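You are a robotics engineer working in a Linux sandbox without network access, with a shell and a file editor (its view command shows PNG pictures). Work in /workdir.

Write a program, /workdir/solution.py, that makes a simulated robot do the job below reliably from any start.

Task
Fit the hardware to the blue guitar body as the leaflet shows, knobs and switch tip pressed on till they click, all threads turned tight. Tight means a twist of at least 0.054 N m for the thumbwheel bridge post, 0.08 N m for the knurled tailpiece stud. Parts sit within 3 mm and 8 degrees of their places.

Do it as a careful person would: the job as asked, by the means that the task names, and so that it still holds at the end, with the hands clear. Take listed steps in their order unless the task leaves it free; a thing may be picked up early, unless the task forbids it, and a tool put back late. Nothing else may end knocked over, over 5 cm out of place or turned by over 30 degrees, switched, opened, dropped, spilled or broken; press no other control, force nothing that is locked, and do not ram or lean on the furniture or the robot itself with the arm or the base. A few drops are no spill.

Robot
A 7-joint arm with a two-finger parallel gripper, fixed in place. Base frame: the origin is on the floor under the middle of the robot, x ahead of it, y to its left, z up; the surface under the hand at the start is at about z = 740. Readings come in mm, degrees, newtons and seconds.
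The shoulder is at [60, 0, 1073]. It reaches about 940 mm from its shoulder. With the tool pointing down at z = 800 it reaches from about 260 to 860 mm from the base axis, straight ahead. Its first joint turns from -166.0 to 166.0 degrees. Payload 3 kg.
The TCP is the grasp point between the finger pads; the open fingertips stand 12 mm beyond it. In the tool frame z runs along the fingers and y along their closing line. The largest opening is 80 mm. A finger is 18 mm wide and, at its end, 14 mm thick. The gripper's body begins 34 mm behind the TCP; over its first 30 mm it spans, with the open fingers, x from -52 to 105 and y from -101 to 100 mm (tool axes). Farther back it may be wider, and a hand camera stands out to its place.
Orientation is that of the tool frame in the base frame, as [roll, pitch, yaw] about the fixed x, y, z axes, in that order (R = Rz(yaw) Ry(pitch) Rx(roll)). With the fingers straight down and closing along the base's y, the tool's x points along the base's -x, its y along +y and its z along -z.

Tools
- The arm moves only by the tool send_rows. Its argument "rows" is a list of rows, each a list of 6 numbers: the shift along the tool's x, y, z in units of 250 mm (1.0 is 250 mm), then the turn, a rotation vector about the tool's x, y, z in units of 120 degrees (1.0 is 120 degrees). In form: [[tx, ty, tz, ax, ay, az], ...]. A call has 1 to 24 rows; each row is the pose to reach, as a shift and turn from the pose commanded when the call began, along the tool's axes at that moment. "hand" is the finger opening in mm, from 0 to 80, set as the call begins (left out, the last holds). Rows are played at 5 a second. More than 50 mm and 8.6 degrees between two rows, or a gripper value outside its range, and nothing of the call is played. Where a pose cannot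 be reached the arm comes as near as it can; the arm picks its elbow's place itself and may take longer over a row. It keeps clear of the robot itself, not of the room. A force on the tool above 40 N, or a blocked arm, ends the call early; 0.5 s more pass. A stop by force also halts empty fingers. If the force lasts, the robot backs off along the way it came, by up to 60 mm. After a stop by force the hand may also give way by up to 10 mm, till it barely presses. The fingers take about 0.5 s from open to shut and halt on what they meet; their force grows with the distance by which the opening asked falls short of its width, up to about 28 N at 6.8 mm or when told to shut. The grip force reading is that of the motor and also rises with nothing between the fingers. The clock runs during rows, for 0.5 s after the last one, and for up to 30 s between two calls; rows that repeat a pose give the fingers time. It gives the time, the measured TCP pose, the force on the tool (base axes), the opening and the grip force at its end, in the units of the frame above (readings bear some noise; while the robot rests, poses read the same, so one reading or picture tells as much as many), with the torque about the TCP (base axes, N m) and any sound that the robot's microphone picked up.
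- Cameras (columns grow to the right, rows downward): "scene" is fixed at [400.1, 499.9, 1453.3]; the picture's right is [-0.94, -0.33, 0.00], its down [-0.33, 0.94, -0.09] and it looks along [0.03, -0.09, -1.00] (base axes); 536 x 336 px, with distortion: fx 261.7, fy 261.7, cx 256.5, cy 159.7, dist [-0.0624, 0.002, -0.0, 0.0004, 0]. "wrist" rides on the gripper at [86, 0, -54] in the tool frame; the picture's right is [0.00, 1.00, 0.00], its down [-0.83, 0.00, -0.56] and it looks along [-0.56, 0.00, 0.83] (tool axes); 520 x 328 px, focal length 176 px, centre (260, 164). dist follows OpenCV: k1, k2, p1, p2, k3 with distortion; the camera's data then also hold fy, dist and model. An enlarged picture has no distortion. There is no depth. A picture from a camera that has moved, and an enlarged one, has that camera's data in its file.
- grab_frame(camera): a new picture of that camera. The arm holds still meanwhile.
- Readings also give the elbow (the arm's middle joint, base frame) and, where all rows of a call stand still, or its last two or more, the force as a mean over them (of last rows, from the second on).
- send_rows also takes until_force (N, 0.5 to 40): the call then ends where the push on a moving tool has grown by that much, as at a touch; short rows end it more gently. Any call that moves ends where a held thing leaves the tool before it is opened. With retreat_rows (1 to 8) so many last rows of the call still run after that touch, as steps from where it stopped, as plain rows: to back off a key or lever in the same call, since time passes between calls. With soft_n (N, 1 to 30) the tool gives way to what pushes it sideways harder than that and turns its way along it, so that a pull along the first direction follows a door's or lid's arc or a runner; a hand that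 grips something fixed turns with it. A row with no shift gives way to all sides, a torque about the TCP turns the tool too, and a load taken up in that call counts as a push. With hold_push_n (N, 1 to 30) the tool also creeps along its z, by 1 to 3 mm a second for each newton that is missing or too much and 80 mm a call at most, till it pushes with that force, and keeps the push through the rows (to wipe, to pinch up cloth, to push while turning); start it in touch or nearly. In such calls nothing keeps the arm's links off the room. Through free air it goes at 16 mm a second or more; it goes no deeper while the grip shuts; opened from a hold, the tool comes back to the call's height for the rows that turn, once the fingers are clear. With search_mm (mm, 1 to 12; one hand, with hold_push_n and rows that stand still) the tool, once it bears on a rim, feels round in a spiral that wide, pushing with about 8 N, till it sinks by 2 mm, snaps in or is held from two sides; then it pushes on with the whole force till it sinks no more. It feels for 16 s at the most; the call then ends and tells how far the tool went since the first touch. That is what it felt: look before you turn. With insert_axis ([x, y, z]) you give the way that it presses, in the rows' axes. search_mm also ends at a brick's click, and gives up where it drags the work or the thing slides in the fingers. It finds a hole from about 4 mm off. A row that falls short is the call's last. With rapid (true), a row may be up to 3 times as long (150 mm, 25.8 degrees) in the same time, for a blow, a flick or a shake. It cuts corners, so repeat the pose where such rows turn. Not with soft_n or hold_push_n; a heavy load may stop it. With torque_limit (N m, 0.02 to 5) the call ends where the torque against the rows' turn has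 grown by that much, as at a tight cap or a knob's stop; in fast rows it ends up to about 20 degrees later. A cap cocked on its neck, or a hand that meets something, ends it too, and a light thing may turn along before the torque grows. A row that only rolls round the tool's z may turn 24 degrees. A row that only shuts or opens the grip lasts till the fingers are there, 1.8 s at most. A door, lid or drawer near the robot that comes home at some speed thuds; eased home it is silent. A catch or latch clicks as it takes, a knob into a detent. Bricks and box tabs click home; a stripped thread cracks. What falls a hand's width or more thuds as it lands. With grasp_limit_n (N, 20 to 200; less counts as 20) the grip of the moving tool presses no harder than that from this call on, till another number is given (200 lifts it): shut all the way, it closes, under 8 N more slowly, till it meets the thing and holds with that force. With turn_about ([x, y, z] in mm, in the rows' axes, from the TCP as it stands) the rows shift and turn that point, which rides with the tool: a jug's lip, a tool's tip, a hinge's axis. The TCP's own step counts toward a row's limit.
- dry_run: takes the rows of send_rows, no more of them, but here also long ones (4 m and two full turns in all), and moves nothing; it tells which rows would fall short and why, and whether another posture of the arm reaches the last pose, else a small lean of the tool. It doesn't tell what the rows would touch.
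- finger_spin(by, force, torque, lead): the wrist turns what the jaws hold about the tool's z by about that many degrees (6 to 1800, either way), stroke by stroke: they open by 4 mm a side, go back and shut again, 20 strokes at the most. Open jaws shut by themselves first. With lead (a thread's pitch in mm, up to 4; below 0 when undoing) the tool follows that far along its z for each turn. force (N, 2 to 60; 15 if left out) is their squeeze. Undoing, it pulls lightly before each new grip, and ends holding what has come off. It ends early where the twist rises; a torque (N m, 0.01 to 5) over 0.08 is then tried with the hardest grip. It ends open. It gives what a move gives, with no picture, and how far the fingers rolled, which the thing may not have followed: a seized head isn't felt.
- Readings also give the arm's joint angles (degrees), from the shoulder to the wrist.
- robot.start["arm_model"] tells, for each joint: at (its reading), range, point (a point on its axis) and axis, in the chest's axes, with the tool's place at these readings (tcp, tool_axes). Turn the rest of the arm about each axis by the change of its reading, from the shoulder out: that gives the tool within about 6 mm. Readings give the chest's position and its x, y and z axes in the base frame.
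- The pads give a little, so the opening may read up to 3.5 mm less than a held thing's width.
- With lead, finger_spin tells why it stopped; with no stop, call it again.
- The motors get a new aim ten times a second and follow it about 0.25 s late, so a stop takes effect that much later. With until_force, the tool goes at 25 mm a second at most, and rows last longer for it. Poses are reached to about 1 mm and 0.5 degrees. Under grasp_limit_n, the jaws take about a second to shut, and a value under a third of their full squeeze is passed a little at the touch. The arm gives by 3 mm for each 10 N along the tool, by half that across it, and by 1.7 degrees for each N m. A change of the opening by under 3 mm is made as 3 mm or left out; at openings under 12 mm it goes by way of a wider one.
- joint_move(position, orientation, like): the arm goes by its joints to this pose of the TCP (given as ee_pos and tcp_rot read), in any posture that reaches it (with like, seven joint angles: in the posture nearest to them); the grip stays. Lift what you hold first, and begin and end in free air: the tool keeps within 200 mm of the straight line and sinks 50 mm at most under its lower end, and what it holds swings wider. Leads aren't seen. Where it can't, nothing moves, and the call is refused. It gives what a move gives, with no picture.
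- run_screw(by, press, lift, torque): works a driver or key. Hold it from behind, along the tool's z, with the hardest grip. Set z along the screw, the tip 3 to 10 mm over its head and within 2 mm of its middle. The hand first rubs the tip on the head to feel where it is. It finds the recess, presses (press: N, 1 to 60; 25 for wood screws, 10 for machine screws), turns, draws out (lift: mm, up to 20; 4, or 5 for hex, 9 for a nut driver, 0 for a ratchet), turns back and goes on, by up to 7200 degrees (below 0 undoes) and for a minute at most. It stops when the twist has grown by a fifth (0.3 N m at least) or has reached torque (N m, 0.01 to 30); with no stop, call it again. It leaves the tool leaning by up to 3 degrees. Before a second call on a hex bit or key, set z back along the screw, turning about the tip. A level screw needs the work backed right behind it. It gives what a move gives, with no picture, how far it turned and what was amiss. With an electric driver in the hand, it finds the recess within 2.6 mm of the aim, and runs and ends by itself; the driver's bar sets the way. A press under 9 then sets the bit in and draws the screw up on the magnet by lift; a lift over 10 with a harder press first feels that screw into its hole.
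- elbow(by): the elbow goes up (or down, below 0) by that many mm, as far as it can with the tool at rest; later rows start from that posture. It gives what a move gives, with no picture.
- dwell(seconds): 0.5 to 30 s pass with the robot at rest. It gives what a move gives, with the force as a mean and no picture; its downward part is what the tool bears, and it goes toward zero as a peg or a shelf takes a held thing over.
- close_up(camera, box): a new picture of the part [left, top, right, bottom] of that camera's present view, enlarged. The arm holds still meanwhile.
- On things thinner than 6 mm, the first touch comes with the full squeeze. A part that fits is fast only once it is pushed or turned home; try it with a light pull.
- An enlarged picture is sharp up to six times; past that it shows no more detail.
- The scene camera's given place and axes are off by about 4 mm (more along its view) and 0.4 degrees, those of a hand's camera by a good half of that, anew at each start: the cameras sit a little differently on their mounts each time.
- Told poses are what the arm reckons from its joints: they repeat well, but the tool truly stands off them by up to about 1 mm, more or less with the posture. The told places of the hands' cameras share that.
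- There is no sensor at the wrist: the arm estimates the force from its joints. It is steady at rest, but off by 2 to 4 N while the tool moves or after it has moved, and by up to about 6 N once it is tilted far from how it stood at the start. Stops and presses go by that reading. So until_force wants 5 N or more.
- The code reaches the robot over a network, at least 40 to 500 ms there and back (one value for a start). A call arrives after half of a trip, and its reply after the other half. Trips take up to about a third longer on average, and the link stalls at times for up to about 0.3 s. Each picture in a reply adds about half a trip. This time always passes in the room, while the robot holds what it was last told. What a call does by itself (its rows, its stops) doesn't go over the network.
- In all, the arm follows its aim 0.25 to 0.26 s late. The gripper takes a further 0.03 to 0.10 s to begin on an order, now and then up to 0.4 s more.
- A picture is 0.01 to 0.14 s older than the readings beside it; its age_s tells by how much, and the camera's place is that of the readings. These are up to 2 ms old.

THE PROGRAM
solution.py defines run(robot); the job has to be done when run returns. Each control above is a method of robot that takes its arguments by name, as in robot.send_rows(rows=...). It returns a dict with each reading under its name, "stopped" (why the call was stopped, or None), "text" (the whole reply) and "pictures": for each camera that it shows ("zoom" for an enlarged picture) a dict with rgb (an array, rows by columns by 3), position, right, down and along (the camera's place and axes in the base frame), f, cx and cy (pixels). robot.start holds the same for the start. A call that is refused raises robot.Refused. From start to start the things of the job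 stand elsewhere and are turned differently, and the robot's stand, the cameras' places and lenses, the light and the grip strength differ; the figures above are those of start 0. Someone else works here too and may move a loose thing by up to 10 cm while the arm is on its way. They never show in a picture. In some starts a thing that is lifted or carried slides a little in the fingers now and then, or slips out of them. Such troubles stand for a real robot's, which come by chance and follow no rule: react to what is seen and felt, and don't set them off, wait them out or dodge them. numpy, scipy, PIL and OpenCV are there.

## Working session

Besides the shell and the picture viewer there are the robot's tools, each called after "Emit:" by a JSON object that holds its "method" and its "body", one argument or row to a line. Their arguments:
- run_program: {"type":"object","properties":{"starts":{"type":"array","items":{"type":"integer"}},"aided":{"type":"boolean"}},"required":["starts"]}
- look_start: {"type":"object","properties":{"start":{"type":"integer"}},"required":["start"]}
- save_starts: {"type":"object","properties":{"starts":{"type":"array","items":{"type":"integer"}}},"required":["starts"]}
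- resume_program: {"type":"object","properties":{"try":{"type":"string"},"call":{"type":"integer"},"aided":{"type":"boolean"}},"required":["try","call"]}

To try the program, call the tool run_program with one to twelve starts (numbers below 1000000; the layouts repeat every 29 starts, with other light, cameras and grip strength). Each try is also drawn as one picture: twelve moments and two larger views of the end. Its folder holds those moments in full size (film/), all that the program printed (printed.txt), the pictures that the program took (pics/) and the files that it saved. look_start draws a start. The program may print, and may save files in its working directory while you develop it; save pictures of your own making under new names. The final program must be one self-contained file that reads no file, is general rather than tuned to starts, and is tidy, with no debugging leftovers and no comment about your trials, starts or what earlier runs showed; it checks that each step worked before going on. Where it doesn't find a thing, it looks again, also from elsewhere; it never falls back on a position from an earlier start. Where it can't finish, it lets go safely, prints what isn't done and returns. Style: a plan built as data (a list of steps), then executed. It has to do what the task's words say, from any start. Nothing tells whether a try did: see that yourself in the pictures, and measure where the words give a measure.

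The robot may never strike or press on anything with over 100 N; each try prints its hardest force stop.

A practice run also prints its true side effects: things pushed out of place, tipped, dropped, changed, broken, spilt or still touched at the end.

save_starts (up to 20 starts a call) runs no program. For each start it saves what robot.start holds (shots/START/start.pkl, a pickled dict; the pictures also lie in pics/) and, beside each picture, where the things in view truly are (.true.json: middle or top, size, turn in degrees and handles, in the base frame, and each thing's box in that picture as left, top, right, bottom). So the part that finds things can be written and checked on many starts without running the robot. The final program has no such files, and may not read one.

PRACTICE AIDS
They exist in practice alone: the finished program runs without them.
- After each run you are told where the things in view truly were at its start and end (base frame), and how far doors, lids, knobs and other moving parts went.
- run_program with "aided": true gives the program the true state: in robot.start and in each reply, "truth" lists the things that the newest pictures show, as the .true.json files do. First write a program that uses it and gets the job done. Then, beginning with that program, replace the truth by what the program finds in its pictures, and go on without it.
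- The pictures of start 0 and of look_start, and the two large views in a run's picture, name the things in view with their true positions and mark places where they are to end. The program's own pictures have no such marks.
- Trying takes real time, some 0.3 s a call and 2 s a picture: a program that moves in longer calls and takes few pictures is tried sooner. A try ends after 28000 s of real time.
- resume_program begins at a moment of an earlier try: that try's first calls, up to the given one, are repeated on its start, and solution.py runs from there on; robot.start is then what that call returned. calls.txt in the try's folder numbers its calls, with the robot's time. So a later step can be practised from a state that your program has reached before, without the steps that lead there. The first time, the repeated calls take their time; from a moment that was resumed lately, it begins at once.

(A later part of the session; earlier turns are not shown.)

```bash
cd /workdir; cat src/40_bench.py src/50_arm.py
```

```text
# ---------------------------------------------------------------------------
# The bench as a map of heights, to keep the arm clear of what stands there.
# ---------------------------------------------------------------------------

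class Relief:
    """The height of the highest thing over each square millimetre, kept in tenths of a millimetre."""

    ORIGIN, SIZE = np.array([-450, -1050]), np.array([1500, 2100])

    def __init__(self, things, floor):
        self.widened = {0: np.full(self.SIZE, 10 * floor, np.int16)}
        for thing in things:
            for solid in thing.shape.solids:
                self.add(solid, thing.place)

    def cells(self, points):
        return tuple(np.clip(points[..., k] - (self.ORIGIN[k] - 0.5), 0, self.SIZE[k] - 1).astype(int) for k in (0, 1))

    def add(self, solid, place):
        corners = apply(place, solid.points)
        x, y = (np.arange(cells.min(), cells.max() + 1) for cells in self.cells(corners))
        patch = self.widened[0][x[0]:x[-1] + 1, y[0]:y[-1] + 1]
        outline = cv2.convexHull(np.int32(np.round(corners[:, :2] - self.ORIGIN) - (x[0], y[0])))
        covered = cv2.fillConvexPoly(np.zeros(patch.shape[::-1], np.uint8), outline, 1).T
        x, y = np.ix_(x + self.ORIGIN[0], y + self.ORIGIN[1])
        top = corners[:, 2].max()
        for plane in solid.planes @ inverse(place):
            if 0.15 < plane[2] < 0.99999:
                top = np.minimum(top, (-plane[3] - plane[0] * x - plane[1] * y) / plane[2])
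        np.maximum(patch, np.round(10 * top), out=patch, where=covered > 0, casting="unsafe")

    def under(self, points, margin=0):
        """The greatest height within a margin round each point."""
        if margin not in self.widened:
            form = cv2.MORPH_ELLIPSE if margin < 6 else cv2.MORPH_RECT
            self.widened[margin] = cv2.dilate(self.widened[0], cv2.getStructuringElement(form, (2 * margin + 1,) * 2))
        return self.widened[margin][self.cells(points)] / 10

    def gap(self, points, margin=0):
        """How high the lowest of the points (last axis but one) is over the map."""
        return (points[..., 2] - self.under(points, margin)).min(-1)

    def in_sight(self, points, eye):
        steps = np.arange(4, 200, 3.0)[:, None] * unit(eye - points)[:, None]
        return self.gap(points[:, None] + steps) > 0


def surroundings(mat, parts=()):
    """Room to keep out of, beside and behind the mat. It leaves out the places of parts that lie beside the mat."""
    width, depth = np.ptp(mat.shape.solids[0].points, axis=0)[:2]
    blocks = [slab(rectangle(width + 1200, 600, y=depth / 2 + 320), 0, 900)]
    for side in (-1, 1):
        out = max([0] + [side * apply(inverse(mat.place), part.centre)[0] for part in parts])
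        for edge, height in ((max(width / 2 + 60, out + 40), 30), (max(width / 2 + 140, out + 85), 150)):
            blocks.append(slab(rectangle(600, depth + 100, x=side * (edge + 300)), 0, height))
    return Thing(Shape([(block, None) for block in blocks], spacing=200), mat.place)


# ---------------------------------------------------------------------------
# What is known of the things on the bench.
# ---------------------------------------------------------------------------

TABLE = 740.0
GUITAR_BODY, GUITAR_TOP, LEAFLET = guitar_body(), guitar_top(), leaflet()
BOARDS = bridge_board(), pickup_board()
FLAT, FLAT_PART = (20, 20, 0.01, 0.01, 0.01, 5), (8, 8, 5, 0.01, 0.01, 10)


def find_mat(view):
    """The green mat that the guitar lies on. Its y axis points away from the robot."""
    spots = view.on_level(np.indices(view.size).T, TABLE)[..., :2].astype(np.float32)
    green, blue = greenish(view.smooth), view.smooth[..., 2] > 1.3 * view.smooth[..., 0] + 5
    green = ndimage.binary_opening(green & (np.linalg.norm(spots, axis=2) < 1300), iterations=2)
    blue = ndimage.binary_opening(blue, iterations=2)
    labels, _ = ndimage.label(ndimage.binary_dilation(green | blue, iterations=3))
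    if not green.any():
        raise Trouble("the mat is not in view")
    spots = spots[green & (labels == np.bincount(labels[green]).argmax())]
    centre, sides, yaw = cv2.minAreaRect(spots)
    axes = [turn(Z, yaw + 90 * (sides[1] > sides[0]) + change) for change in np.arange(-5, 5, 0.25)]
    axes = min(axes, key=lambda frame: np.ptp(spots @ frame[:2, 0]))
    axes = axes @ turn(Z, 180 * (axes[:2, 1] @ centre < 0))
    low, high = np.percentile(spots @ axes[:2, :2], (0.02, 99.98), axis=0)
    return Thing(mat(*(high - low - 12)), axes @ shift(*(low + high) / 2, TABLE))


def find_flat(shape, name, start, yaws, views, palette, known):
    """Finds a big thing that stands flat somewhere on the mat."""
    place, attitudes = start, [pose(axes=start[:3, :3]) @ turn(Z, yaw) for yaw in yaws]
    for reach, step in ((500, 7), (70, 4), (20, 3)):
        centre = apply(place, shape.centre)
        frame = box(centre * (1, 1, 0) + TABLE * Z, reach + 1.5 * shape.radius, reach + 1.5 * shape.radius, 0)
        maps = [ColourMap(view, palette, known, frame, 1 / step) for view in views]
        area, place = likeliest(by_colour(maps, shape), shape, attitudes, centre + lattice((reach, reach, 0), step))
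    if area < 15000:
        raise Trouble(f"the {name} is not in view")
    return Thing(shape, fit(shape, place, views, (8, 5, 3, 2), FLAT), name)


@dataclass(eq=False)
class Sighting:
    """A part as the pictures have it, and how well they bear it out."""

    part: Thing
    area: float
    edges: float
    merit: float

    @property
    def sure(self):
        return self.merit > 0.4 and self.edges > (0.3 if self.area > 0.12 else 0.5)


class Bench:
    """The mat, the guitar's place, the leaflet and the boards (others), and the loose and the fitted parts.

    Decoys are finds that a close look did not bear out.
    """

    def __init__(self):
        self.palette = self.mat = self.guitar = None
        self.top = TABLE + GUITAR_HEIGHT
        self.others, self.loose, self.fitted, self.decoys = [], [], [], []

    def move_guitar(self, place):
        for part in self.fitted:
            part.place = place @ inverse(self.guitar) @ part.place
        self.guitar = place

    def remove(self, part):
        self.loose = [other for other in self.loose if other is not part]
        self.fitted = [other for other in self.fitted if other is not part]

    def things(self, without=()):
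        guitar = [Thing(shape, self.guitar, "guitar") for shape in (GUITAR_BODY, GUITAR_TOP) if self.guitar is not None]
        return [thing for thing in [self.mat, *guitar, *self.others, *self.fitted, *self.loose] if thing not in without]

    def relief(self, without=(), floor=TABLE):
        return Relief([*self.things(without)[1:], surroundings(self.mat, self.loose)], floor)

    def airspace(self):
        """The relief to travel over, which allows for parts that are not where they were."""
        return self.relief(floor=TABLE + 37)

    def find_guitar(self, views, palette):
        start = self.mat.place @ shift(z=GUITAR_HEIGHT)
        body = find_flat(GUITAR_BODY, "guitar", start, range(0, 360, 6), views, palette, [self.mat])
        self.move_guitar(body.place)

    def find_furniture(self, views):
        """Takes the mat, the guitar, the leaflet and the boards from pictures of the whole bench."""
        self.palette, self.mat, self.others = Palette(views[0]), find_mat(views[0]), []
        self.find_guitar(views, self.palette)
        for shape, name in ((LEAFLET, "leaflet"), (BOARDS[1], "board"), (BOARDS[1], "board")):
            self.others.append(
                find_flat(shape, name, self.mat.place, range(-21, 22, 3), views, self.palette, self.things()))
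        self.others[1:] = max(([Thing(shape, board.place, board.name) for shape, board in zip(shapes, self.others[1:])]
                               for shapes in (BOARDS, BOARDS[::-1])),
                              key=lambda boards: sum(edge_support(b.shape, b.place, views, slack=2)[0] for b in boards))

    def screens(self, centre, radius, without=()):
        """The things that may hide some of a part of this size."""
        return [thing for thing in self.things(without)[1:] if thing.corners[:, 2].max() > centre[2]
                and np.linalg.norm(thing.corners[:, :2] - centre[:2], axis=1).min() < radius + 45]

    def locate(self, kind, views, centre, reach, without=()):
        """The likeliest way in which a part of this kind lies near a point."""
        shape, scale = kind.shape, float(np.clip(25 / kind.shape.radius, 0.7, 1.5))
        views = [view for view in views if view.inside(view.project(centre)[0], 0)]
        if not views:
            return None
        known, frame = self.things(without), box(centre, *np.add(reach, shape.radius + 5))
        maps = [ColourMap(view, self.palette, known, frame, scale) for view in views]
        screens = self.screens(centre, shape.radius, without)
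        ground, colours = Relief(known[1:], TABLE), by_colour(maps, shape)
        edge_maps = [EdgeMap(view, centre, 0.8) for view in views]

        def score(attitude, centres):
            place = pose(centres.mean(0)) @ attitude @ pose(-shape.centre)
            edges = sum(edge_map.scores(shape, place, centres - centres.mean(0)) for edge_map in edge_maps)
            return colours(attitude, centres) / kind.area + 1.5 * edges / len(views) / kind.length

        def sighting(start, give, favour=0.0):
            place = fit(shape, start, views, give=give, screens=screens)
            area = colours(pose(axes=place[:3, :3]), apply(place, [shape.centre]))[0] / kind.area
            borne, whole = edge_support(shape, place, views, screens)
            astray = np.clip(abs(ground.gap(apply(place, shape.at))) - 2, 0, 6)
            merit = area + (2.0 * borne - 0.6 * whole) / len(views) / kind.length - 0.05 * astray + favour
            return Sighting(Thing(shape, place, kind.name), area, borne / max(whole, 1), merit)

        centres = centre + lattice(reach, 1.4 / scale)
        rough = [likeliest(colours, shape, group, centres) for group in kind.attitudes]
        if max(area for area, _ in rough) < 0.05 * kind.area:
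            return None
        rough = [improve(score, shape, place, [Z], [0] if kind.round else [3, 2]) for _, place in rough]
        sightings = [sighting(place, FLAT_PART, 0.08) for _, place in rough if tilt_of(place) < 1]
        axes, stray = ((X, Y), 0) if kind.round else ((X, Z, Y), 15)
        for _, place in [rough[0], *sorted(rough[1:], key=lambda pair: -pair[0])[:3]]:
            place = improve(score, shape, place, axes, (13, 8, 4), stray)[1]
            rarity = 0 if kind.round else np.interp(tilt_of(place), (0, 30, 155, 180), (0, 0.06, 0.1, 0.3))
            sightings.append(sighting(place, (8, 8, 5, 10, 10, 10), -rarity))
        return max(sightings, key=lambda sighting: sighting.merit)

    def missing(self, kind):
        return kind.count - sum(part.name == kind.name for part in self.loose + self.fitted)

    def lacks(self, part):
        """Whether a part of this kind is missing, and may be where this one is."""
        return (self.missing(KINDS[part.name]) > 0 and not any(map(part.overlaps, self.loose + self.fitted))
                and sum(part.name == decoy.name and part.overlaps(decoy) for decoy in self.decoys) < 2)

    def find_parts(self, views):
        """Looks in the views for the parts whose places are not known, big ones first. Gives its doubtful finds."""
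        width, depth = np.ptp(self.mat.shape.corners, axis=0)[:2]
        spots = apply(self.mat.place, lattice((width / 2, depth / 2, 0), 2.0))
        spots[:, 2] = Relief(self.things(self.loose + self.fitted)[1:], TABLE).under(spots)
        spots = spots[spots[:, 2] < TABLE + GUITAR_HEIGHT + 3]
        frames = [spots[view.inside(view.project(spots)[0])] for view in views]
        doubts = []
        for batch, upright_only in itertools.product(BATCHES, (True, False)):
            kinds, sightings = [kind for kind in batch if self.missing(kind) > 0], []
            maps = [ColourMap(view, self.palette, self.things(), frame, 1.0 if batch[0].round else 0.5)
                    for view, frame in zip(views, frames) if kinds and len(frame) > 100]
            for kind in kinds:
                shape, centres = kind.shape, spots + kind.shape.centre[2] * Z
                if kind.round and not upright_only:
                    material = shape.solids[0].material
                    scores = mean_over_views(colours.blobs(material, shape.radius, centres) for colours in maps)
                else:
                    attitudes = kind.attitudes[0 if upright_only else -1]
                    scores = np.max([by_colour(maps, shape)(attitude, centres) for attitude in attitudes], 0)
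                reach = max(8, 0.35 * shape.radius)
                extra, share = (1, 0.5) if upright_only else (4, 0.25)
                seeds = [spot for spot in peaks(scores, centres, self.missing(kind) + extra, 2 * reach)
                         if scores[spot] > share * scores.max()]
                sightings += [self.locate(kind, views, centres[spot], (reach, reach, 10)) for spot in seeds]
            for sighting in sorted(filter(None, sightings), key=lambda sighting: -sighting.merit):
                if sighting.sure and (sighting.merit > 0.9 or not upright_only) and self.lacks(sighting.part):
                    self.loose.append(sighting.part)
                    note("found", sighting.part.name, sighting.part.centre.round(), round(tilt_of(sighting.part.place)), round(sighting.merit, 2))
                elif sighting.merit > 0.1:
                    doubts.append(sighting)
        return [sighting.part for sighting in sorted(doubts, key=lambda sighting: -sighting.merit)]


# ---------------------------------------------------------------------------
# The arm and its hand camera.
# ---------------------------------------------------------------------------

class Trouble(Exception):
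    """A step did not go as it should."""


class Unreachable(Trouble):
    """The arm cannot get to a pose safely."""


class Dropped(Trouble):
    """A part has left the fingers."""

    def __init__(self, part):
        super().__init__(f"the {part.name} slipped out of the fingers")
        self.part = part


def upright(yaw, pitch=0.0):
    """The tool pointing down with its camera side towards yaw; a positive pitch raises the camera."""
    return turn(Z, yaw) @ turn(X, 180) @ turn(Y, pitch)


class Kinematics:
    """The arm's joints, from the model that the robot gives."""

    def __init__(self, start):
        model = start["arm_model"]
        chest = pose(start["chest position"], np.transpose(start["chest axes"]))
        self.rest = np.array(model["at"], float)
        self.low, self.high = np.transpose(model["range"])
        self.points, self.axes = apply(chest, model["point"]), unit(np.array(model["axis"]) @ chest[:3, :3].T)
        self.tool = chest @ pose(model["tcp"], Rotation.from_matrix(np.transpose(model["tool_axes"])).as_matrix())
< truncated lines 283-312 >
...sh - solver @ (jacobian @ wish)
            joints = np.clip(joints + change * min(1.0, 25 / np.abs(change).max()), low, high)
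        return None

    def postures(self, target, at_a_pinch=False):
        """Ways to hold the tool at a pose with the elbow up. At a pinch, close to the shoulder, it may swing out."""
        wrist = target[:3, 3] - 207 * target[:3, 2] - self.points[0]
        if np.linalg.norm(wrist) > 820:
            return
        facing = heading(wrist)
        roll = facing - heading((swing(target[:3, 2], -Z) @ target)[:3, 0]) + 180
        steep = angle_between(target[:3, 2], -Z) > 30
        close = at_a_pinch and bool(np.hypot(np.hypot(*wrist[:2]) - 88, wrist[2]) < 240)
        for swivel, twist in [(0, 0)] + steep * [(0, 80), (0, -80)] + close * [(90, -70), (-90, 70)]:
            last = (roll - twist / 2 - self.low[6] + 16) % 360 + self.low[6] - 16
            seed = [facing - swivel, 25 + abs(swivel) / 6, swivel, 105 + abs(swivel) / 2, twist, 50, last]
            joints = self.solve(target, seed, tidy=0 if swivel else 0.5)
            if joints is not None and joints[1] > -45 and (np.abs(joints - seed)[[0, 2]] < (70, 60)).all():
                yield joints


def finger_section(z):
    """A finger's half width, and how far its inner and outer side lie behind its pad."""
    heights = (-34, -22.5, -5.4, -5.3, 9.9, 12)
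    return [np.interp(z, heights, values) for values in
            ((10.7, 10.7, 8.8, 8.8, 8.8, 6.2), (16.2, 16.2, 7, 0, 0, 0), (24.2, 24.2, 14.6, 14.6, 13.4, 13.3))]


@functools.cache
def finger_points(opening):
    """Points all over both fingers, in the tool's frame."""
    heights = [12, 9.9, 6, 2, -2, -5.3, -9, -13, -17, -22.5, -28, -34]
    return np.array([(x, side * (opening / 2 + y), z)
                     for z, half, inner, outer in zip(heights, *finger_section(heights))
                     for x in np.linspace(-half, half, 7) for y in np.linspace(inner, outer, 5) for side in (1, -1)])


def in_fingers_way(points, opening, closed):
    """Whether any of the points (tool frame) lies at the palm, or where the fingers pass as they close."""
    (x, y, _), z = np.abs(points).T, points[:, 2]
    half, inner, outer = finger_section(z)
    swept = (z < 12.7) & (x < half + 0.7) & (y > closed / 2 + inner + 0.6) & (y < opening / 2 + outer + 1)
    return (swept | (z < -30)).any()


def hand_points():
    """Points over the gripper's body and its camera, in the tool's frame."""
    points = []
    for half, profile in ((101, [(-33, -105), (-33, -34), (33, -34), (33, -105)]),
                          (60, [(-52, -135), (-52, -46), (-33, -46)]),
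                          (60, [(33, -38), (88, -46), (105, -56), (105, -105)])):
        for a, b in zip(profile, profile[1:]):
            line = np.linspace(a, b, int(np.hypot(*np.subtract(a, b)) / 10) + 2)
            points += [(x, y, z) for x, z in line for y in np.linspace(-half, half, half // 5 + 1)]
    return np.array(points + [(x, y, z) for x in (-33, 0, 33) for y in (-101, 101) for z in range(-44, -105, -10)])


HAND_POINTS = hand_points()
PALM = Shape([(slab(rectangle(66, 202), -40, -34), None)], spacing=50)
HOP = np.array([50, 25, 25, 35, 30, 25, 130])
RISES = 0, 15, 30, 45, 60, 80, 100, 130, 160, 200, 250, 320
Stop = collections.namedtuple("Stop", "tool joints")


class Arm:
    """Moves the tool clear of the bench's things, and takes pictures."""

    def __init__(self, robot):
        self.robot, self.reading = robot, robot.start
        self.lens = View.of(robot.start["pictures"]["wrist"])
        self.mount = inverse(self.tool) @ self.lens.camera
        self.correction = np.eye(4)
        self.kinematics = Kinematics(robot.start)
        self.held, self.clicked = None, False

    @property
    def joints(self):
        return np.array(self.reading["joint angles"])

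    @property
    def tool(self):
        return pose(self.reading["ee_pos"],
                    Rotation.from_euler("xyz", self.reading["tcp_rot"], degrees=True).as_matrix())

    @property
    def width(self):
        return max(self.reading["width"], 0.0)

    @property
    def load(self):
        """The held part where it is now."""
        return self.held.moved(self.tool)

    def call(self, control, **arguments):
        """Runs a control, and notices when the held part is lost in it."""
        before = self.width
        try:
            self.reading = getattr(self.robot, control)(**arguments)
        except self.robot.Refused as refusal:
            raise Unreachable(f"{control} was refused: {refusal}") from None
        self.clicked |= any(sound in str(self.reading.get("heard")) for sound in ("snap", "click"))
        if self.held and self.width < 0.7:
            lost, self.held = self.load, None
            raise Dropped(lost)
        if self.held and self.width < before - 2.5:
            raise Trouble(f"the {self.held.name} has turned in the fingers")
        return self.reading

    @staticmethod
    def line(start, end, stride=45.0, sweep=8.0):
        """Evenly spaced poses from start (left out) to end."""
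        offset, rotation = end[:3, 3] - start[:3, 3], rotation_vector(inverse(start) @ end)
        count = int(max(1, np.ceil(np.linalg.norm(offset) / stride), np.ceil(np.linalg.norm(rotation) / sweep)))
        return [pose(offset * k / count) @ start @ turn(rotation, k / count) for k in range(1, count + 1)]

    def follow(self, poses, **options):
        """Plays the poses as rows, and tells whether that was cut short."""
        for first in range(0, len(poses), 24):
            steps = [inverse(self.tool) @ target for target in poses[first:first + 24]]
            rows = [[*map(float, step[:3, 3] / 250), *map(float, rotation_vector(step) / 120)] for step in steps]
            if self.call("send_rows", rows=rows, **options)["stopped"]:
                return True
        return False

    def slide(self, target, stride=30.0, **options):
        self.follow(self.line(self.tool, target, stride), **options)
        self.expect(target)

    def feel(self, target, stride=2.0, force=6.0):
        """Moves gently towards a pose, and tells whether it touched something. It ends without a push."""
        way = unit((target - self.tool)[:3, 3])
        touched = self.follow(self.line(self.tool, target, stride), until_force=force)
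        short = way @ (target - self.tool)[:3, 3]
        if not touched and short > 1.0:
            self.follow([pose((0.3 - short) * way) @ self.tool])
        return touched

    def roll(self, degrees, opening, pace=8):
        """Sets the fingers, then rolls the tool by pace degrees a row, about the held part's axis or its own."""
        options = {"turn_about": [*map(float, self.held.centre[:2]), 0.0]} if self.held else {}
        for _ in range(3):
            start, angles = self.tool, np.linspace(0, degrees, min(int(abs(degrees) / pace) + 2, 24))
            rows = [[0.0, 0.0, 0.0, 0.0, 0.0, float(angle / 120)] for angle in angles]
            if not self.call("send_rows", rows=rows, hand=float(opening), **options)["stopped"]:
                return
            degrees -= (rotation_vector(inverse(start) @ self.tool)[2] - degrees / 2 + 180) % 360 - 180 + degrees / 2
        raise Trouble(f"the wrist was stopped ({self.reading['stopped']})")

    def off(self, target):
        return np.linalg.norm((self.tool - target)[:3, 3])

    def expect(self, target):
        error = inverse(target) @ self.tool
        if np.linalg.norm(error[:3, 3]) > 6 or np.linalg.norm(rotation_vector(error)) > 4:
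            raise Trouble(f"the arm fell short ({self.reading['stopped']})")

    def grip(self, opening):
        self.call("send_rows", rows=[[0.0] * 6], hand=float(np.clip(opening, 0, 80)))

    def clear(self, relief, joints, room=0.0):
        """Whether the hand, what it holds and the forearm stay over the relief in a posture."""
        tool, pivots, _ = self.kinematics.forward(joints)
        links = np.vstack([np.linspace(tool[:3, 3] - 165 * tool[:3, 2], tool[:3, 3] - 215 * tool[:3, 2], 3),
                           np.linspace(pivots[4], pivots[3], 8)])
        if relief.gap(links, 50) < 60:
            return False
        points = [HAND_POINTS, box(np.zeros(3), 9, self.width / 2 + 14, 12), box(np.zeros(3), 9, self.width / 2, 12)]
        if self.held:
            points.append(apply(self.held.place, self.held.shape.at[::7]))
        return not room or relief.gap(apply(tool, np.vstack(points)), 12) > room

    def posture(self, target, relief, room=0.0, at_a_pinch=False):
        """The nearest safe posture for a tool pose, or None."""
        postures = [joints for joints in self.kinematics.postures(target, at_a_pinch)
                    if self.clear(relief, joints, room)]
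        return min(postures, key=lambda joints: np.abs(joints - self.joints).sum() + 2 * abs(joints[2]), default=None)

    def lifted(self, stop, height):
        """A stop (a tool pose with its posture) raised to a height, if the arm gets that high."""
        tool = shift(z=max(height - stop.tool[2, 3], 0)) @ stop.tool
        joints = self.kinematics.solve(tool, stop.joints, margin=0)
        return stop if joints is None else Stop(tool, joints)

    def leg(self, first, last, stride, height):
        """Stops from one (left out) to another, evenly spaced in the joints, that keep the tool up at a height."""
        count = int((np.abs(last.joints - first.joints) / stride).max()) + 1
        return [self.lifted(Stop(self.kinematics.forward(joints)[0], joints), height)
                for joints in np.linspace(first.joints, last.joints, count + 1)[1:-1]] + [last]

    def route(self, target, joints, relief):
        """The lowest clear way to a pose: its first stop, stops to carry a part through, and stops to swing through."""
        low = min(self.tool[2, 3], target[2, 3]) if self.held else max(self.tool[2, 3], target[2, 3])
        ends = Stop(self.tool, self.joints), Stop(target, joints)
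        rooms = (8 + 0.6 * abs(self.held.centre[0]), 8) if self.held else (15,)
        shoulder = self.kinematics.points[0]
        about = heading(target[:3, 3] - shoulder) - heading(self.tool[:3, 3] - shoulder)
        for room, height in itertools.product(rooms, low + np.array(RISES)):
            first, last = (self.lifted(stop, height) for stop in (ends if height == low else (first, last)))
            ways = [([], self.leg(first, last, HOP, height))]
            over = pose(last.tool[:3, 3], (turn(Z, about) @ first.tool)[:3, :3])
            over = Stop(over, self.kinematics.solve(over, first.joints + about * np.eye(7)[0]))
            if self.held and over.joints is not None and np.abs([first.joints, over.joints])[:, (2, 4)].max() < 35:
                ways.insert(0, (self.leg(first, over, HOP / 5, height), self.leg(over, last, HOP, height)))
            for carried, swung in ways:
                if all(self.clear(relief, between, room)
                       for a, b in itertools.pairwise(stop.joints for stop in (first, *carried, *swung))
                       for between in np.linspace(a, b, int(np.abs(b - a).max() / 4) + 2)):
                    return first, carried, swung
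        raise Unreachable("there is no clear way")

    def travel(self, target, joints, relief):
        """Goes up, across and down to a pose. A held part is taken across slowly."""
        first, carried, swung = self.route(target, joints, relief)
        if self.off(first.tool) > 1:
            self.slide(first.tool)
        if carried:
            self.follow([row for a, b in itertools.pairwise([first, *carried])
                         for row in self.line(a.tool, b.tool, 35)])
            self.expect(carried[-1].tool)
        for stop in swung:
            self.swing_to(*stop)
        if swung[-1].tool[2, 3] > target[2, 3] + 0.5:
            self.slide(target)

    def swing_to(self, target, joints):
        """Goes to a pose by the joints or, where the robot will not, in a straight line."""
        angles = Rotation.from_matrix(target[:3, :3]).as_euler("xyz", degrees=True)
        try:
            self.call("joint_move", position=target[:3, 3].tolist(), orientation=angles.tolist(), like=joints.tolist())
        except Unreachable:
            self.follow(self.line(self.tool, target, 30, 5))
        self.expect(target)

    def pixels(self, tool, points):
        self.lens.camera = tool @ self.mount @ self.correction
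        return self.lens.project(np.asarray(points, float))[0]

    def picture(self, points=None):
        """A hand camera picture, enlarged round the given points."""
        self.call("dwell", seconds=0.5)
        screens = [Thing(fingers(round(self.width, 1)), self.tool), Thing(PALM, self.tool)]
        screens += [self.load] if self.held else []
        if points is None:
            return View.of(self.robot.grab_frame(camera="wrist")["pictures"]["wrist"], self.correction, screens)
        pixels = np.clip(self.pixels(self.tool, points), 0, self.lens.size)
        half = np.clip((np.ptp(pixels, axis=0) / self.lens.size).max(), 1 / 6, 0.98) * self.lens.size / 2
        middle = np.clip((pixels.min(0) + pixels.max(0)) / 2, half, self.lens.size - half)
        frame = [int(round(v)) for v in (*(middle - half), *(middle + half))]
        return View.of(self.robot.close_up(camera="wrist", box=frame)["pictures"]["zoom"], self.correction, screens)

    def with_eye(self, eye, attitude):
        """The tool pose of the given attitude that has the camera at an eye point."""
        return pose(eye - apply(attitude, self.mount[:3, 3]), attitude[:3, :3])

    def look_from(self, eye, points, relief):
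        """A picture of the points from an eye point, or from as near to it as the arm gets."""
        inward = unit((self.kinematics.points[0] - eye) * (1, 1, 0))
        for back, up in ((0, 0), (40, 0), (0, 60), (90, 0), (90, 60), (150, 30), (220, 60), (-80, 40)):
            options = []
            for yaw, pitch in itertools.product(range(0, 360, 10), (15, 34, 50)):
                tool = self.with_eye(eye + back * inward + up * Z, upright(yaw, pitch))
                pixels = self.pixels(tool, points)
                beyond = max(-pixels.min(), (pixels - self.lens.size * (1, 0.66)).max(), 0)
                frame = (np.ptp(pixels, axis=0) / self.lens.size).max() * self.lens.size
                spread = np.sqrt(frame.prod() / cv2.contourArea(cv2.convexHull(np.float32(pixels))))
                effort = np.linalg.norm(rotation_vector(inverse(self.tool) @ tool))
                options.append((beyond / 100 + spread + effort / 600, tool))
            options.sort(key=lambda option: option[0])
            for _, tool in options[:24]:
                joints = self.posture(tool, relief, 15)
                if joints is not None:
                    self.travel(tool, joints, relief)
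                    return self.picture(points)
        raise Unreachable("the camera cannot get there")
```

```bash
cd /workdir; cat src/60_eyes.py
```

```text
# ---------------------------------------------------------------------------
# Looking: at the bench, for the parts, at one part, and at a seat on the guitar.
# ---------------------------------------------------------------------------

UNDER_THE_TOP = Shape([(slab(rectangle(600, 400), -GUITAR_HEIGHT, -0.3), None)], spacing=200)


class Eyes:
    """Takes the hand camera to where it sees well, and keeps what is known of the bench up to date."""

    def __init__(self, arm, bench):
        self.arm, self.bench = arm, bench

    def get_bearings(self):
        """Finds the guitar and what stands round it, learns how the hand camera sits, and finds the parts."""
        self.find_bench()
        self.look_over()
        self.calibrate()
        self.survey()

    def find_bench(self):
        arm, start = self.arm, self.arm.tool
        above = Relief([], start[2, 3] - 80)
        for about in (None, 0, 35, -35, 70, -70):
            if about is None:
                pictures = [arm.robot.start["pictures"]["scene"]]
            else:
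                tool = turn(Z, about) @ pose(start[:3, 3]) @ upright(heading(start[:3, 3]), 25)
                joints = arm.posture(tool, above)
                if joints is None:
                    continue
                arm.swing_to(tool, joints)
                pictures = [arm.robot.grab_frame(camera=camera)["pictures"][camera] for camera in ("scene", "wrist")]
            for view in map(View.of, pictures):
                with contextlib.suppress(Trouble):
                    self.bench.mat = find_mat(view)
                    self.bench.find_guitar([view], Palette(view))
                    return
        raise Trouble("the guitar is nowhere to be seen")

    def look_over(self):
        """Takes the big things from pictures of the whole bench."""
        arm, bench = self.arm, self.bench
        frame = pose((*bench.guitar[:2, 3], TABLE), bench.mat.place[:3, :3])
        unseen = [] if bench.others else [Thing(LEAFLET, frame @ shift(y=200))]
        above = Relief([*bench.things()[1:], surroundings(bench.mat), *unseen], TABLE + 80)
        for eye in ((0, 0, 450), (0, -60, 540), (90, 30, 500)):
            with contextlib.suppress(Trouble):
                views = [arm.look_from(apply(frame, eye), apply(frame, box((20, 140, 0), 560, 260, 0)), above)]
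                views += [arm.picture(apply(frame, box((x, 70, 0), 290, 200, 0))) for x in (-270, 270)]
                return bench.find_furniture(views)
        raise Trouble("the things on the bench could not be made out")

    def calibrate(self):
        """Corrects the hand camera's place by how it sees the fingers, and the guitar from several sides."""
        arm, bench, relief = self.arm, self.bench, self.bench.airspace()
        sights = []
        for opening in (0, 30):
            arm.grip(opening)
            view = arm.picture(apply(arm.tool, box((0, 0, -3), 10, opening / 2 + 20, 17)))
            view.camera, view.screens, shape = arm.mount @ arm.correction, [], fingers(arm.width)
            if not sights:
                place = search(shape, [np.eye(4)], [EdgeMap(view, np.zeros(3), 0.5)], lattice((7, 7, 9), 0.4))
                view.camera = inverse(fit(shape, place, [view], give=(9, 9, 9, 0.01, 0.01, 0.01))) @ view.camera
                arm.correction = inverse(arm.mount) @ view.camera
            sights.append((view, Thing(shape, np.eye(4))))
        arm.grip(80)
        views = self.measure_guitar()
        for yaw in (0, 120, 240):
            tool = bench.guitar @ shift(-70, -30, 70) @ upright(yaw)
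            joints = arm.posture(tool, relief, 12)
            if joints is not None:
                arm.travel(tool, joints, relief)
                views.append(arm.picture(apply(bench.guitar, box((-70, -30, 0), 60, 70, 0))))
        top = Thing(GUITAR_TOP, bench.guitar)
        arm.correction = arm.correction @ fit_camera(sights + [(view, top) for view in views], top)
        bench.guitar, bench.top = top.place, top.place[2, 3]
        note("camera", arm.correction[:3, 3].round(2), rotation_vector(arm.correction).round(2), bench.guitar[:3, 3].round(1), [tuple(np.round(edge_support(t.shape, t.place, [v]))) for v, t in sights + [(view, top) for view in views]])

    def measure_guitar(self):
        """Measures where the guitar lies, and gives the views that show it."""
        bench, relief = self.bench, self.bench.airspace()
        views = [self.arm.look_from(apply(bench.guitar, (x, -20, 190)),
                                    apply(bench.guitar, box((x / 2 - 10, -20, 0), 130, 100, 0)), relief)
                 for x in (-90, 60)]
        marks, screens = self.marks()
        place = search(marks, [bench.guitar @ turn(Z, yaw) for yaw in range(-3, 4)],
                       [EdgeMap(view, bench.guitar[:3, 3], 1.5) for view in views], lattice((12, 12, 0), 1.0))
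        bench.move_guitar(fit(marks, place, views, (3, *REACHES), (9, 9, 9, 0.01, 0.01, 3), screens))
        note("measured", bench.guitar[:3, 3].round(1), np.round(edge_support(marks, bench.guitar, views, screens)))
        return views

    def marks(self, guide=None, without=None):
        """What is fast on the guitar, with a guiding part, as one shape; and the things that may hide some of it."""
        bench = self.bench
        fast = [part for part in bench.fitted if (KINDS[part.name].round or part.name == guide) and part is not without]
        solids, markings = [(solid.points, None) for solid in GUITAR_TOP.solids], list(GUITAR_TOP.markings)
        for part in (part.moved(inverse(bench.guitar)) for part in fast):
            solids += [(apply(part.place, solid.points), None) for solid in part.shape.solids]
            markings += [(apply(part.place, outline), normal, None) for outline, normal, _ in part.shape.markings]
        others = [part for part in bench.fitted + bench.loose if part not in fast]
        return Shape(solids, markings), [*others, Thing(UNDER_THE_TOP, bench.guitar @ shift(z=-4))]

    def scan(self, spots, height=300):
        """Looks down on each spot (in the mat's frame) for the parts that are missing."""
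        bench, relief, views = self.bench, self.bench.airspace(), []
        for k, (x, y) in enumerate(spots):
            eye, area = (x + (25 if k % 2 else -25), y - 20, height), box((x, y, 15), 0.53 * height, height / 3, 0)
            with contextlib.suppress(Unreachable):
                views.append(self.arm.look_from(apply(bench.mat.place, eye), apply(bench.mat.place, area), relief))
        for board in bench.others[1:]:
            if sum(view.inside(view.project(board.centre)[0], -100) for view in views) > 2:
                board.place = fit(board.shape, board.place, views, (6, 4, 3, 2, 1.5, 1), (9, 9, 3, 0.01, 0.01, 3),
                                  bench.loose)
                board.place[2, 3] = TABLE
        self.follow_up(bench.find_parts(views))

    def follow_up(self, doubts):
        """Goes to see whether parts that may lie somewhere are really there."""
        visited = []
        for part in doubts:
            if len(visited) < 5 and self.bench.lacks(part) and not any(
                    part.name == other.name and part.overlaps(other) for other in visited):
                visited.append(part)
                with contextlib.suppress(Unreachable):
                    if self.inspect(part) and self.bench.lacks(part):
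                        self.bench.loose.append(part)

    def columns(self, xs, count=5):
        """Spots in lines from the mat's front edge to its back and on from there to the front."""
        front = self.bench.mat.shape.corners[:, 1].min() + 25
        return [(x, front + 100 * k) for n, x in enumerate(xs) for k in range(count)[::1 if n % 2 else -1]]

    def survey(self):
        """Finds the loose parts afresh, round the boards."""
        bench = self.bench
        before, bench.loose = bench.loose, []
        self.scan(self.columns([apply(inverse(bench.mat.place), board.centre)[0] for board in bench.others[1:]]))
        self.follow_up(before)
        if any(bench.missing(kind) > 0 for kind in KINDS.values()):
            self.sweep()

    def sweep(self):
        """Looks all over the mat for the parts that are missing."""
        half = self.bench.mat.shape.corners[:, 0].max()
        self.scan(self.columns(np.linspace(-half + 140, half - 140, 5), 6))

    def start_afresh(self):
        self.arm.grip(80)
        self.look_over()
        self.measure_guitar()
        self.survey()

    def seek(self, kind, near=None):
        """Looks for a lost part: where it was last, then all over the mat."""
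        bench = self.bench
        count = bench.missing(kind)
        self.arm.grip(80)
        if near is not None:
            x, y, _ = apply(inverse(bench.mat.place), near)
            self.scan([(x, y + offset) for offset in (-75, 0, 75)], 280)
        if bench.missing(kind) >= count:
            self.sweep()

    def two_views(self, part, turned, spread, margin=12):
        """Close pictures of a part from its two sides, with the hand turned by about an angle from how it stands."""
        arm, centre, relief = self.arm, part.centre, self.bench.airspace()
        yaw = heading(arm.tool[:3, 1]) + 90 + turned + heading(centre) - heading(arm.tool[:3, 3])
        around = self.bench.relief([part])
        marks = centre + (apply(part.place, part.shape.at[::len(part.shape.at) // 12]) - centre) * (1, 1, 0)
        marks[:, 2] = np.maximum(marks[:, 2], around.under(marks))
        options = []
        for change, pitch in itertools.product(range(-180, 180, 15), (0, 20, 40)):
            eyes = centre + apply(turn(Z, yaw + change), [(35 - 1.2 * pitch, side, 135) for side in (spread, -spread)])
            tools = [arm.with_eye(eye, upright(yaw + change, pitch)) for eye in eyes]
            hidden = 1 - np.mean([around.in_sight(marks, eye) for eye in eyes])
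            lengthwise = 0 if KINDS[part.name].round else abs(tools[0][:3, 1] @ part.place[:3, 1])
            options.append((abs(change) / 90 + pitch / 10 + 5 * hidden + 2 * lengthwise, tools))
        for _, tools in sorted(options, key=lambda option: option[0]):
            joints = arm.posture(tools[0], relief, 12)
            other = None if joints is None else arm.kinematics.solve(tools[1], joints)
            if other is not None and arm.clear(relief, other, 12):
                points = np.vstack([box(corner, margin, margin, 8) for corner in part.corners[::3]])
                arm.travel(tools[0], joints, relief)
                first = arm.picture(points)
                arm.slide(tools[1], 40)
                return [first, arm.picture(points)]
        raise Unreachable(f"the camera cannot get near the {part.name}")

    def inspect(self, part):
        """Measures how a loose part lies, and tells whether it is there at all."""
        kind, views = KINDS[part.name], []
        reach = max(8, 0.25 * kind.shape.radius)
        for turned, spread in ((0, 70), (90, 55)):
            views += self.two_views(part, turned, spread)
            sighting = self.bench.locate(kind, views, part.centre, (reach, reach, 10), [part])
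            note("inspect", part.name, sighting and (sighting.part.centre.round(1), round(tilt_of(sighting.part.place)), np.round([sighting.area, sighting.edges, sighting.merit], 2)))
            if sighting is None or sighting.merit < 0.2:
                return False
            if sighting.merit > 0.85:
                break
        part.place = sighting.part.place
        return sighting.sure

    def glance(self, part):
        """Takes a last look at a part that the fingers are over, and tells whether it is still there."""
        view = self.arm.picture(np.vstack([box(corner, 5, 5, 3) for corner in part.corners[::3]]))
        screens = self.bench.screens(part.centre, part.shape.radius, [part])
        give = (2, 2, 0.1, 0.2, 0.2, 0.01 if KINDS[part.name].round else 1)
        place = fit(part.shape, part.place, [view], REACHES[1:], give, screens)
        borne, whole = edge_support(part.shape, place, [view], screens)
        note("glance", (place - part.place)[:3, 3].round(1), round(borne), round(whole))
        if borne > 0.3 * whole and whole > 0.3 * KINDS[part.name].length:
            part.place = place
        return borne > 0.2 * whole or whole < 0.3 * KINDS[part.name].length

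    def check_grip(self):
        """Measures how the held part sits between the fingers."""
        arm, held = self.arm, self.arm.held
        view = arm.picture(np.vstack([box(corner, 5, 5, 5) for corner in arm.load.corners[::3]]))
        view.camera, view.screens = arm.mount @ arm.correction, [Thing(fingers(round(arm.width, 1)), np.eye(4))]
        give, edges = (1.0, 0.2, 0.4, 0.3, 3, 0.3), [EdgeMap(view, held.centre, 0.6)]
        turned = [nudge(held.place, np.array([0, 0, 0, 0, angle, 0]), 8 * Z) for angle in range(-24, 25, 3)]
        fall = np.arange(-3, 10, 0.4)[:, None] * unit(arm.tool[2, :3] * (-1, 0, -1))
        options = []
        for start, favour in ((held.place, 1.15), (search(held.shape, turned, edges, fall), 1.0)):
            place = fit(held.shape, start, [view], REACHES[1:], give)
            borne, whole = edge_support(held.shape, place, [view])
            options.append((favour * borne - 0.2 * whole, borne / max(whole, 1), place))
        _, share, place = max(options, key=lambda option: option[0])
        note("grip", (apply(place, held.shape.centre) - held.centre).round(1), rotation_vector(place @ inverse(held.place)).round(1), [round(o[1], 2) for o in options])
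        if share > 0.25:
            held.place = place
        return share > 0.25

    def register(self, views, spot, guide=None, without=None):
        """Sets the guitar's place by how its marks show round a spot of its top, if enough of them are in view."""
        bench = self.bench
        marks, screens = self.marks(guide, without)
        start = shift(z=bench.top - bench.guitar[2, 3]) @ bench.guitar
        for _ in range(2):
            place = fit(marks, start, views, give=(3, 3, 0.25, 0.01, 0.01, 0.3), screens=screens)
            borne, whole = edge_support(marks, place, views, screens)
            note("register", (apply(inverse(bench.guitar) @ place, spot) - spot).round(2), round(borne), round(whole))
            if whole < 40:
                return None
            if borne > 0.25 * whole:
                return bench.move_guitar(place)
            edges = [EdgeMap(view, apply(start, spot), 1.0) for view in views]
            start = search(marks, [start], edges, lattice((12, 12, 0), 0.7))
        raise Trouble("the guitar is not where it was")

    def confirm(self, part, turned):
        """Measures a part that should be on its seat, and gives the share of its edges that show there."""
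        bench = self.bench
        seat = inverse(bench.guitar) @ part.place
        views = self.two_views(part, turned, 60, 45)
        with contextlib.suppress(Trouble):
            self.register(views, seat[:3, 3], without=part)
        part.place = bench.guitar @ seat
        screens = [*bench.screens(part.centre, part.shape.radius, [part]), Thing(UNDER_THE_TOP, bench.guitar)]
        edges = [EdgeMap(view, part.centre, 0.6) for view in views]
        give, options = (3, 3, 3, 2, 2, 0.01 if KINDS[part.name].round else 3), []
        for start in (part.place, search(part.shape, [part.place], edges, lattice((2, 2, 6), 0.5))):
            place = fit(part.shape, start, views, REACHES[1:], give, screens)
            options.append((*edge_support(part.shape, place, views, screens), place))
        borne, whole, part.place = max(options, key=lambda option: option[0] - 0.3 * option[1])
        note("confirm", part.name, ((inverse(bench.guitar) @ part.place)[:3, 3] - seat[:3, 3]).round(1), rotation_vector(inverse(bench.guitar @ seat) @ part.place).round(1), round(borne), round(whole))
        return borne / max(whole, 1)
```

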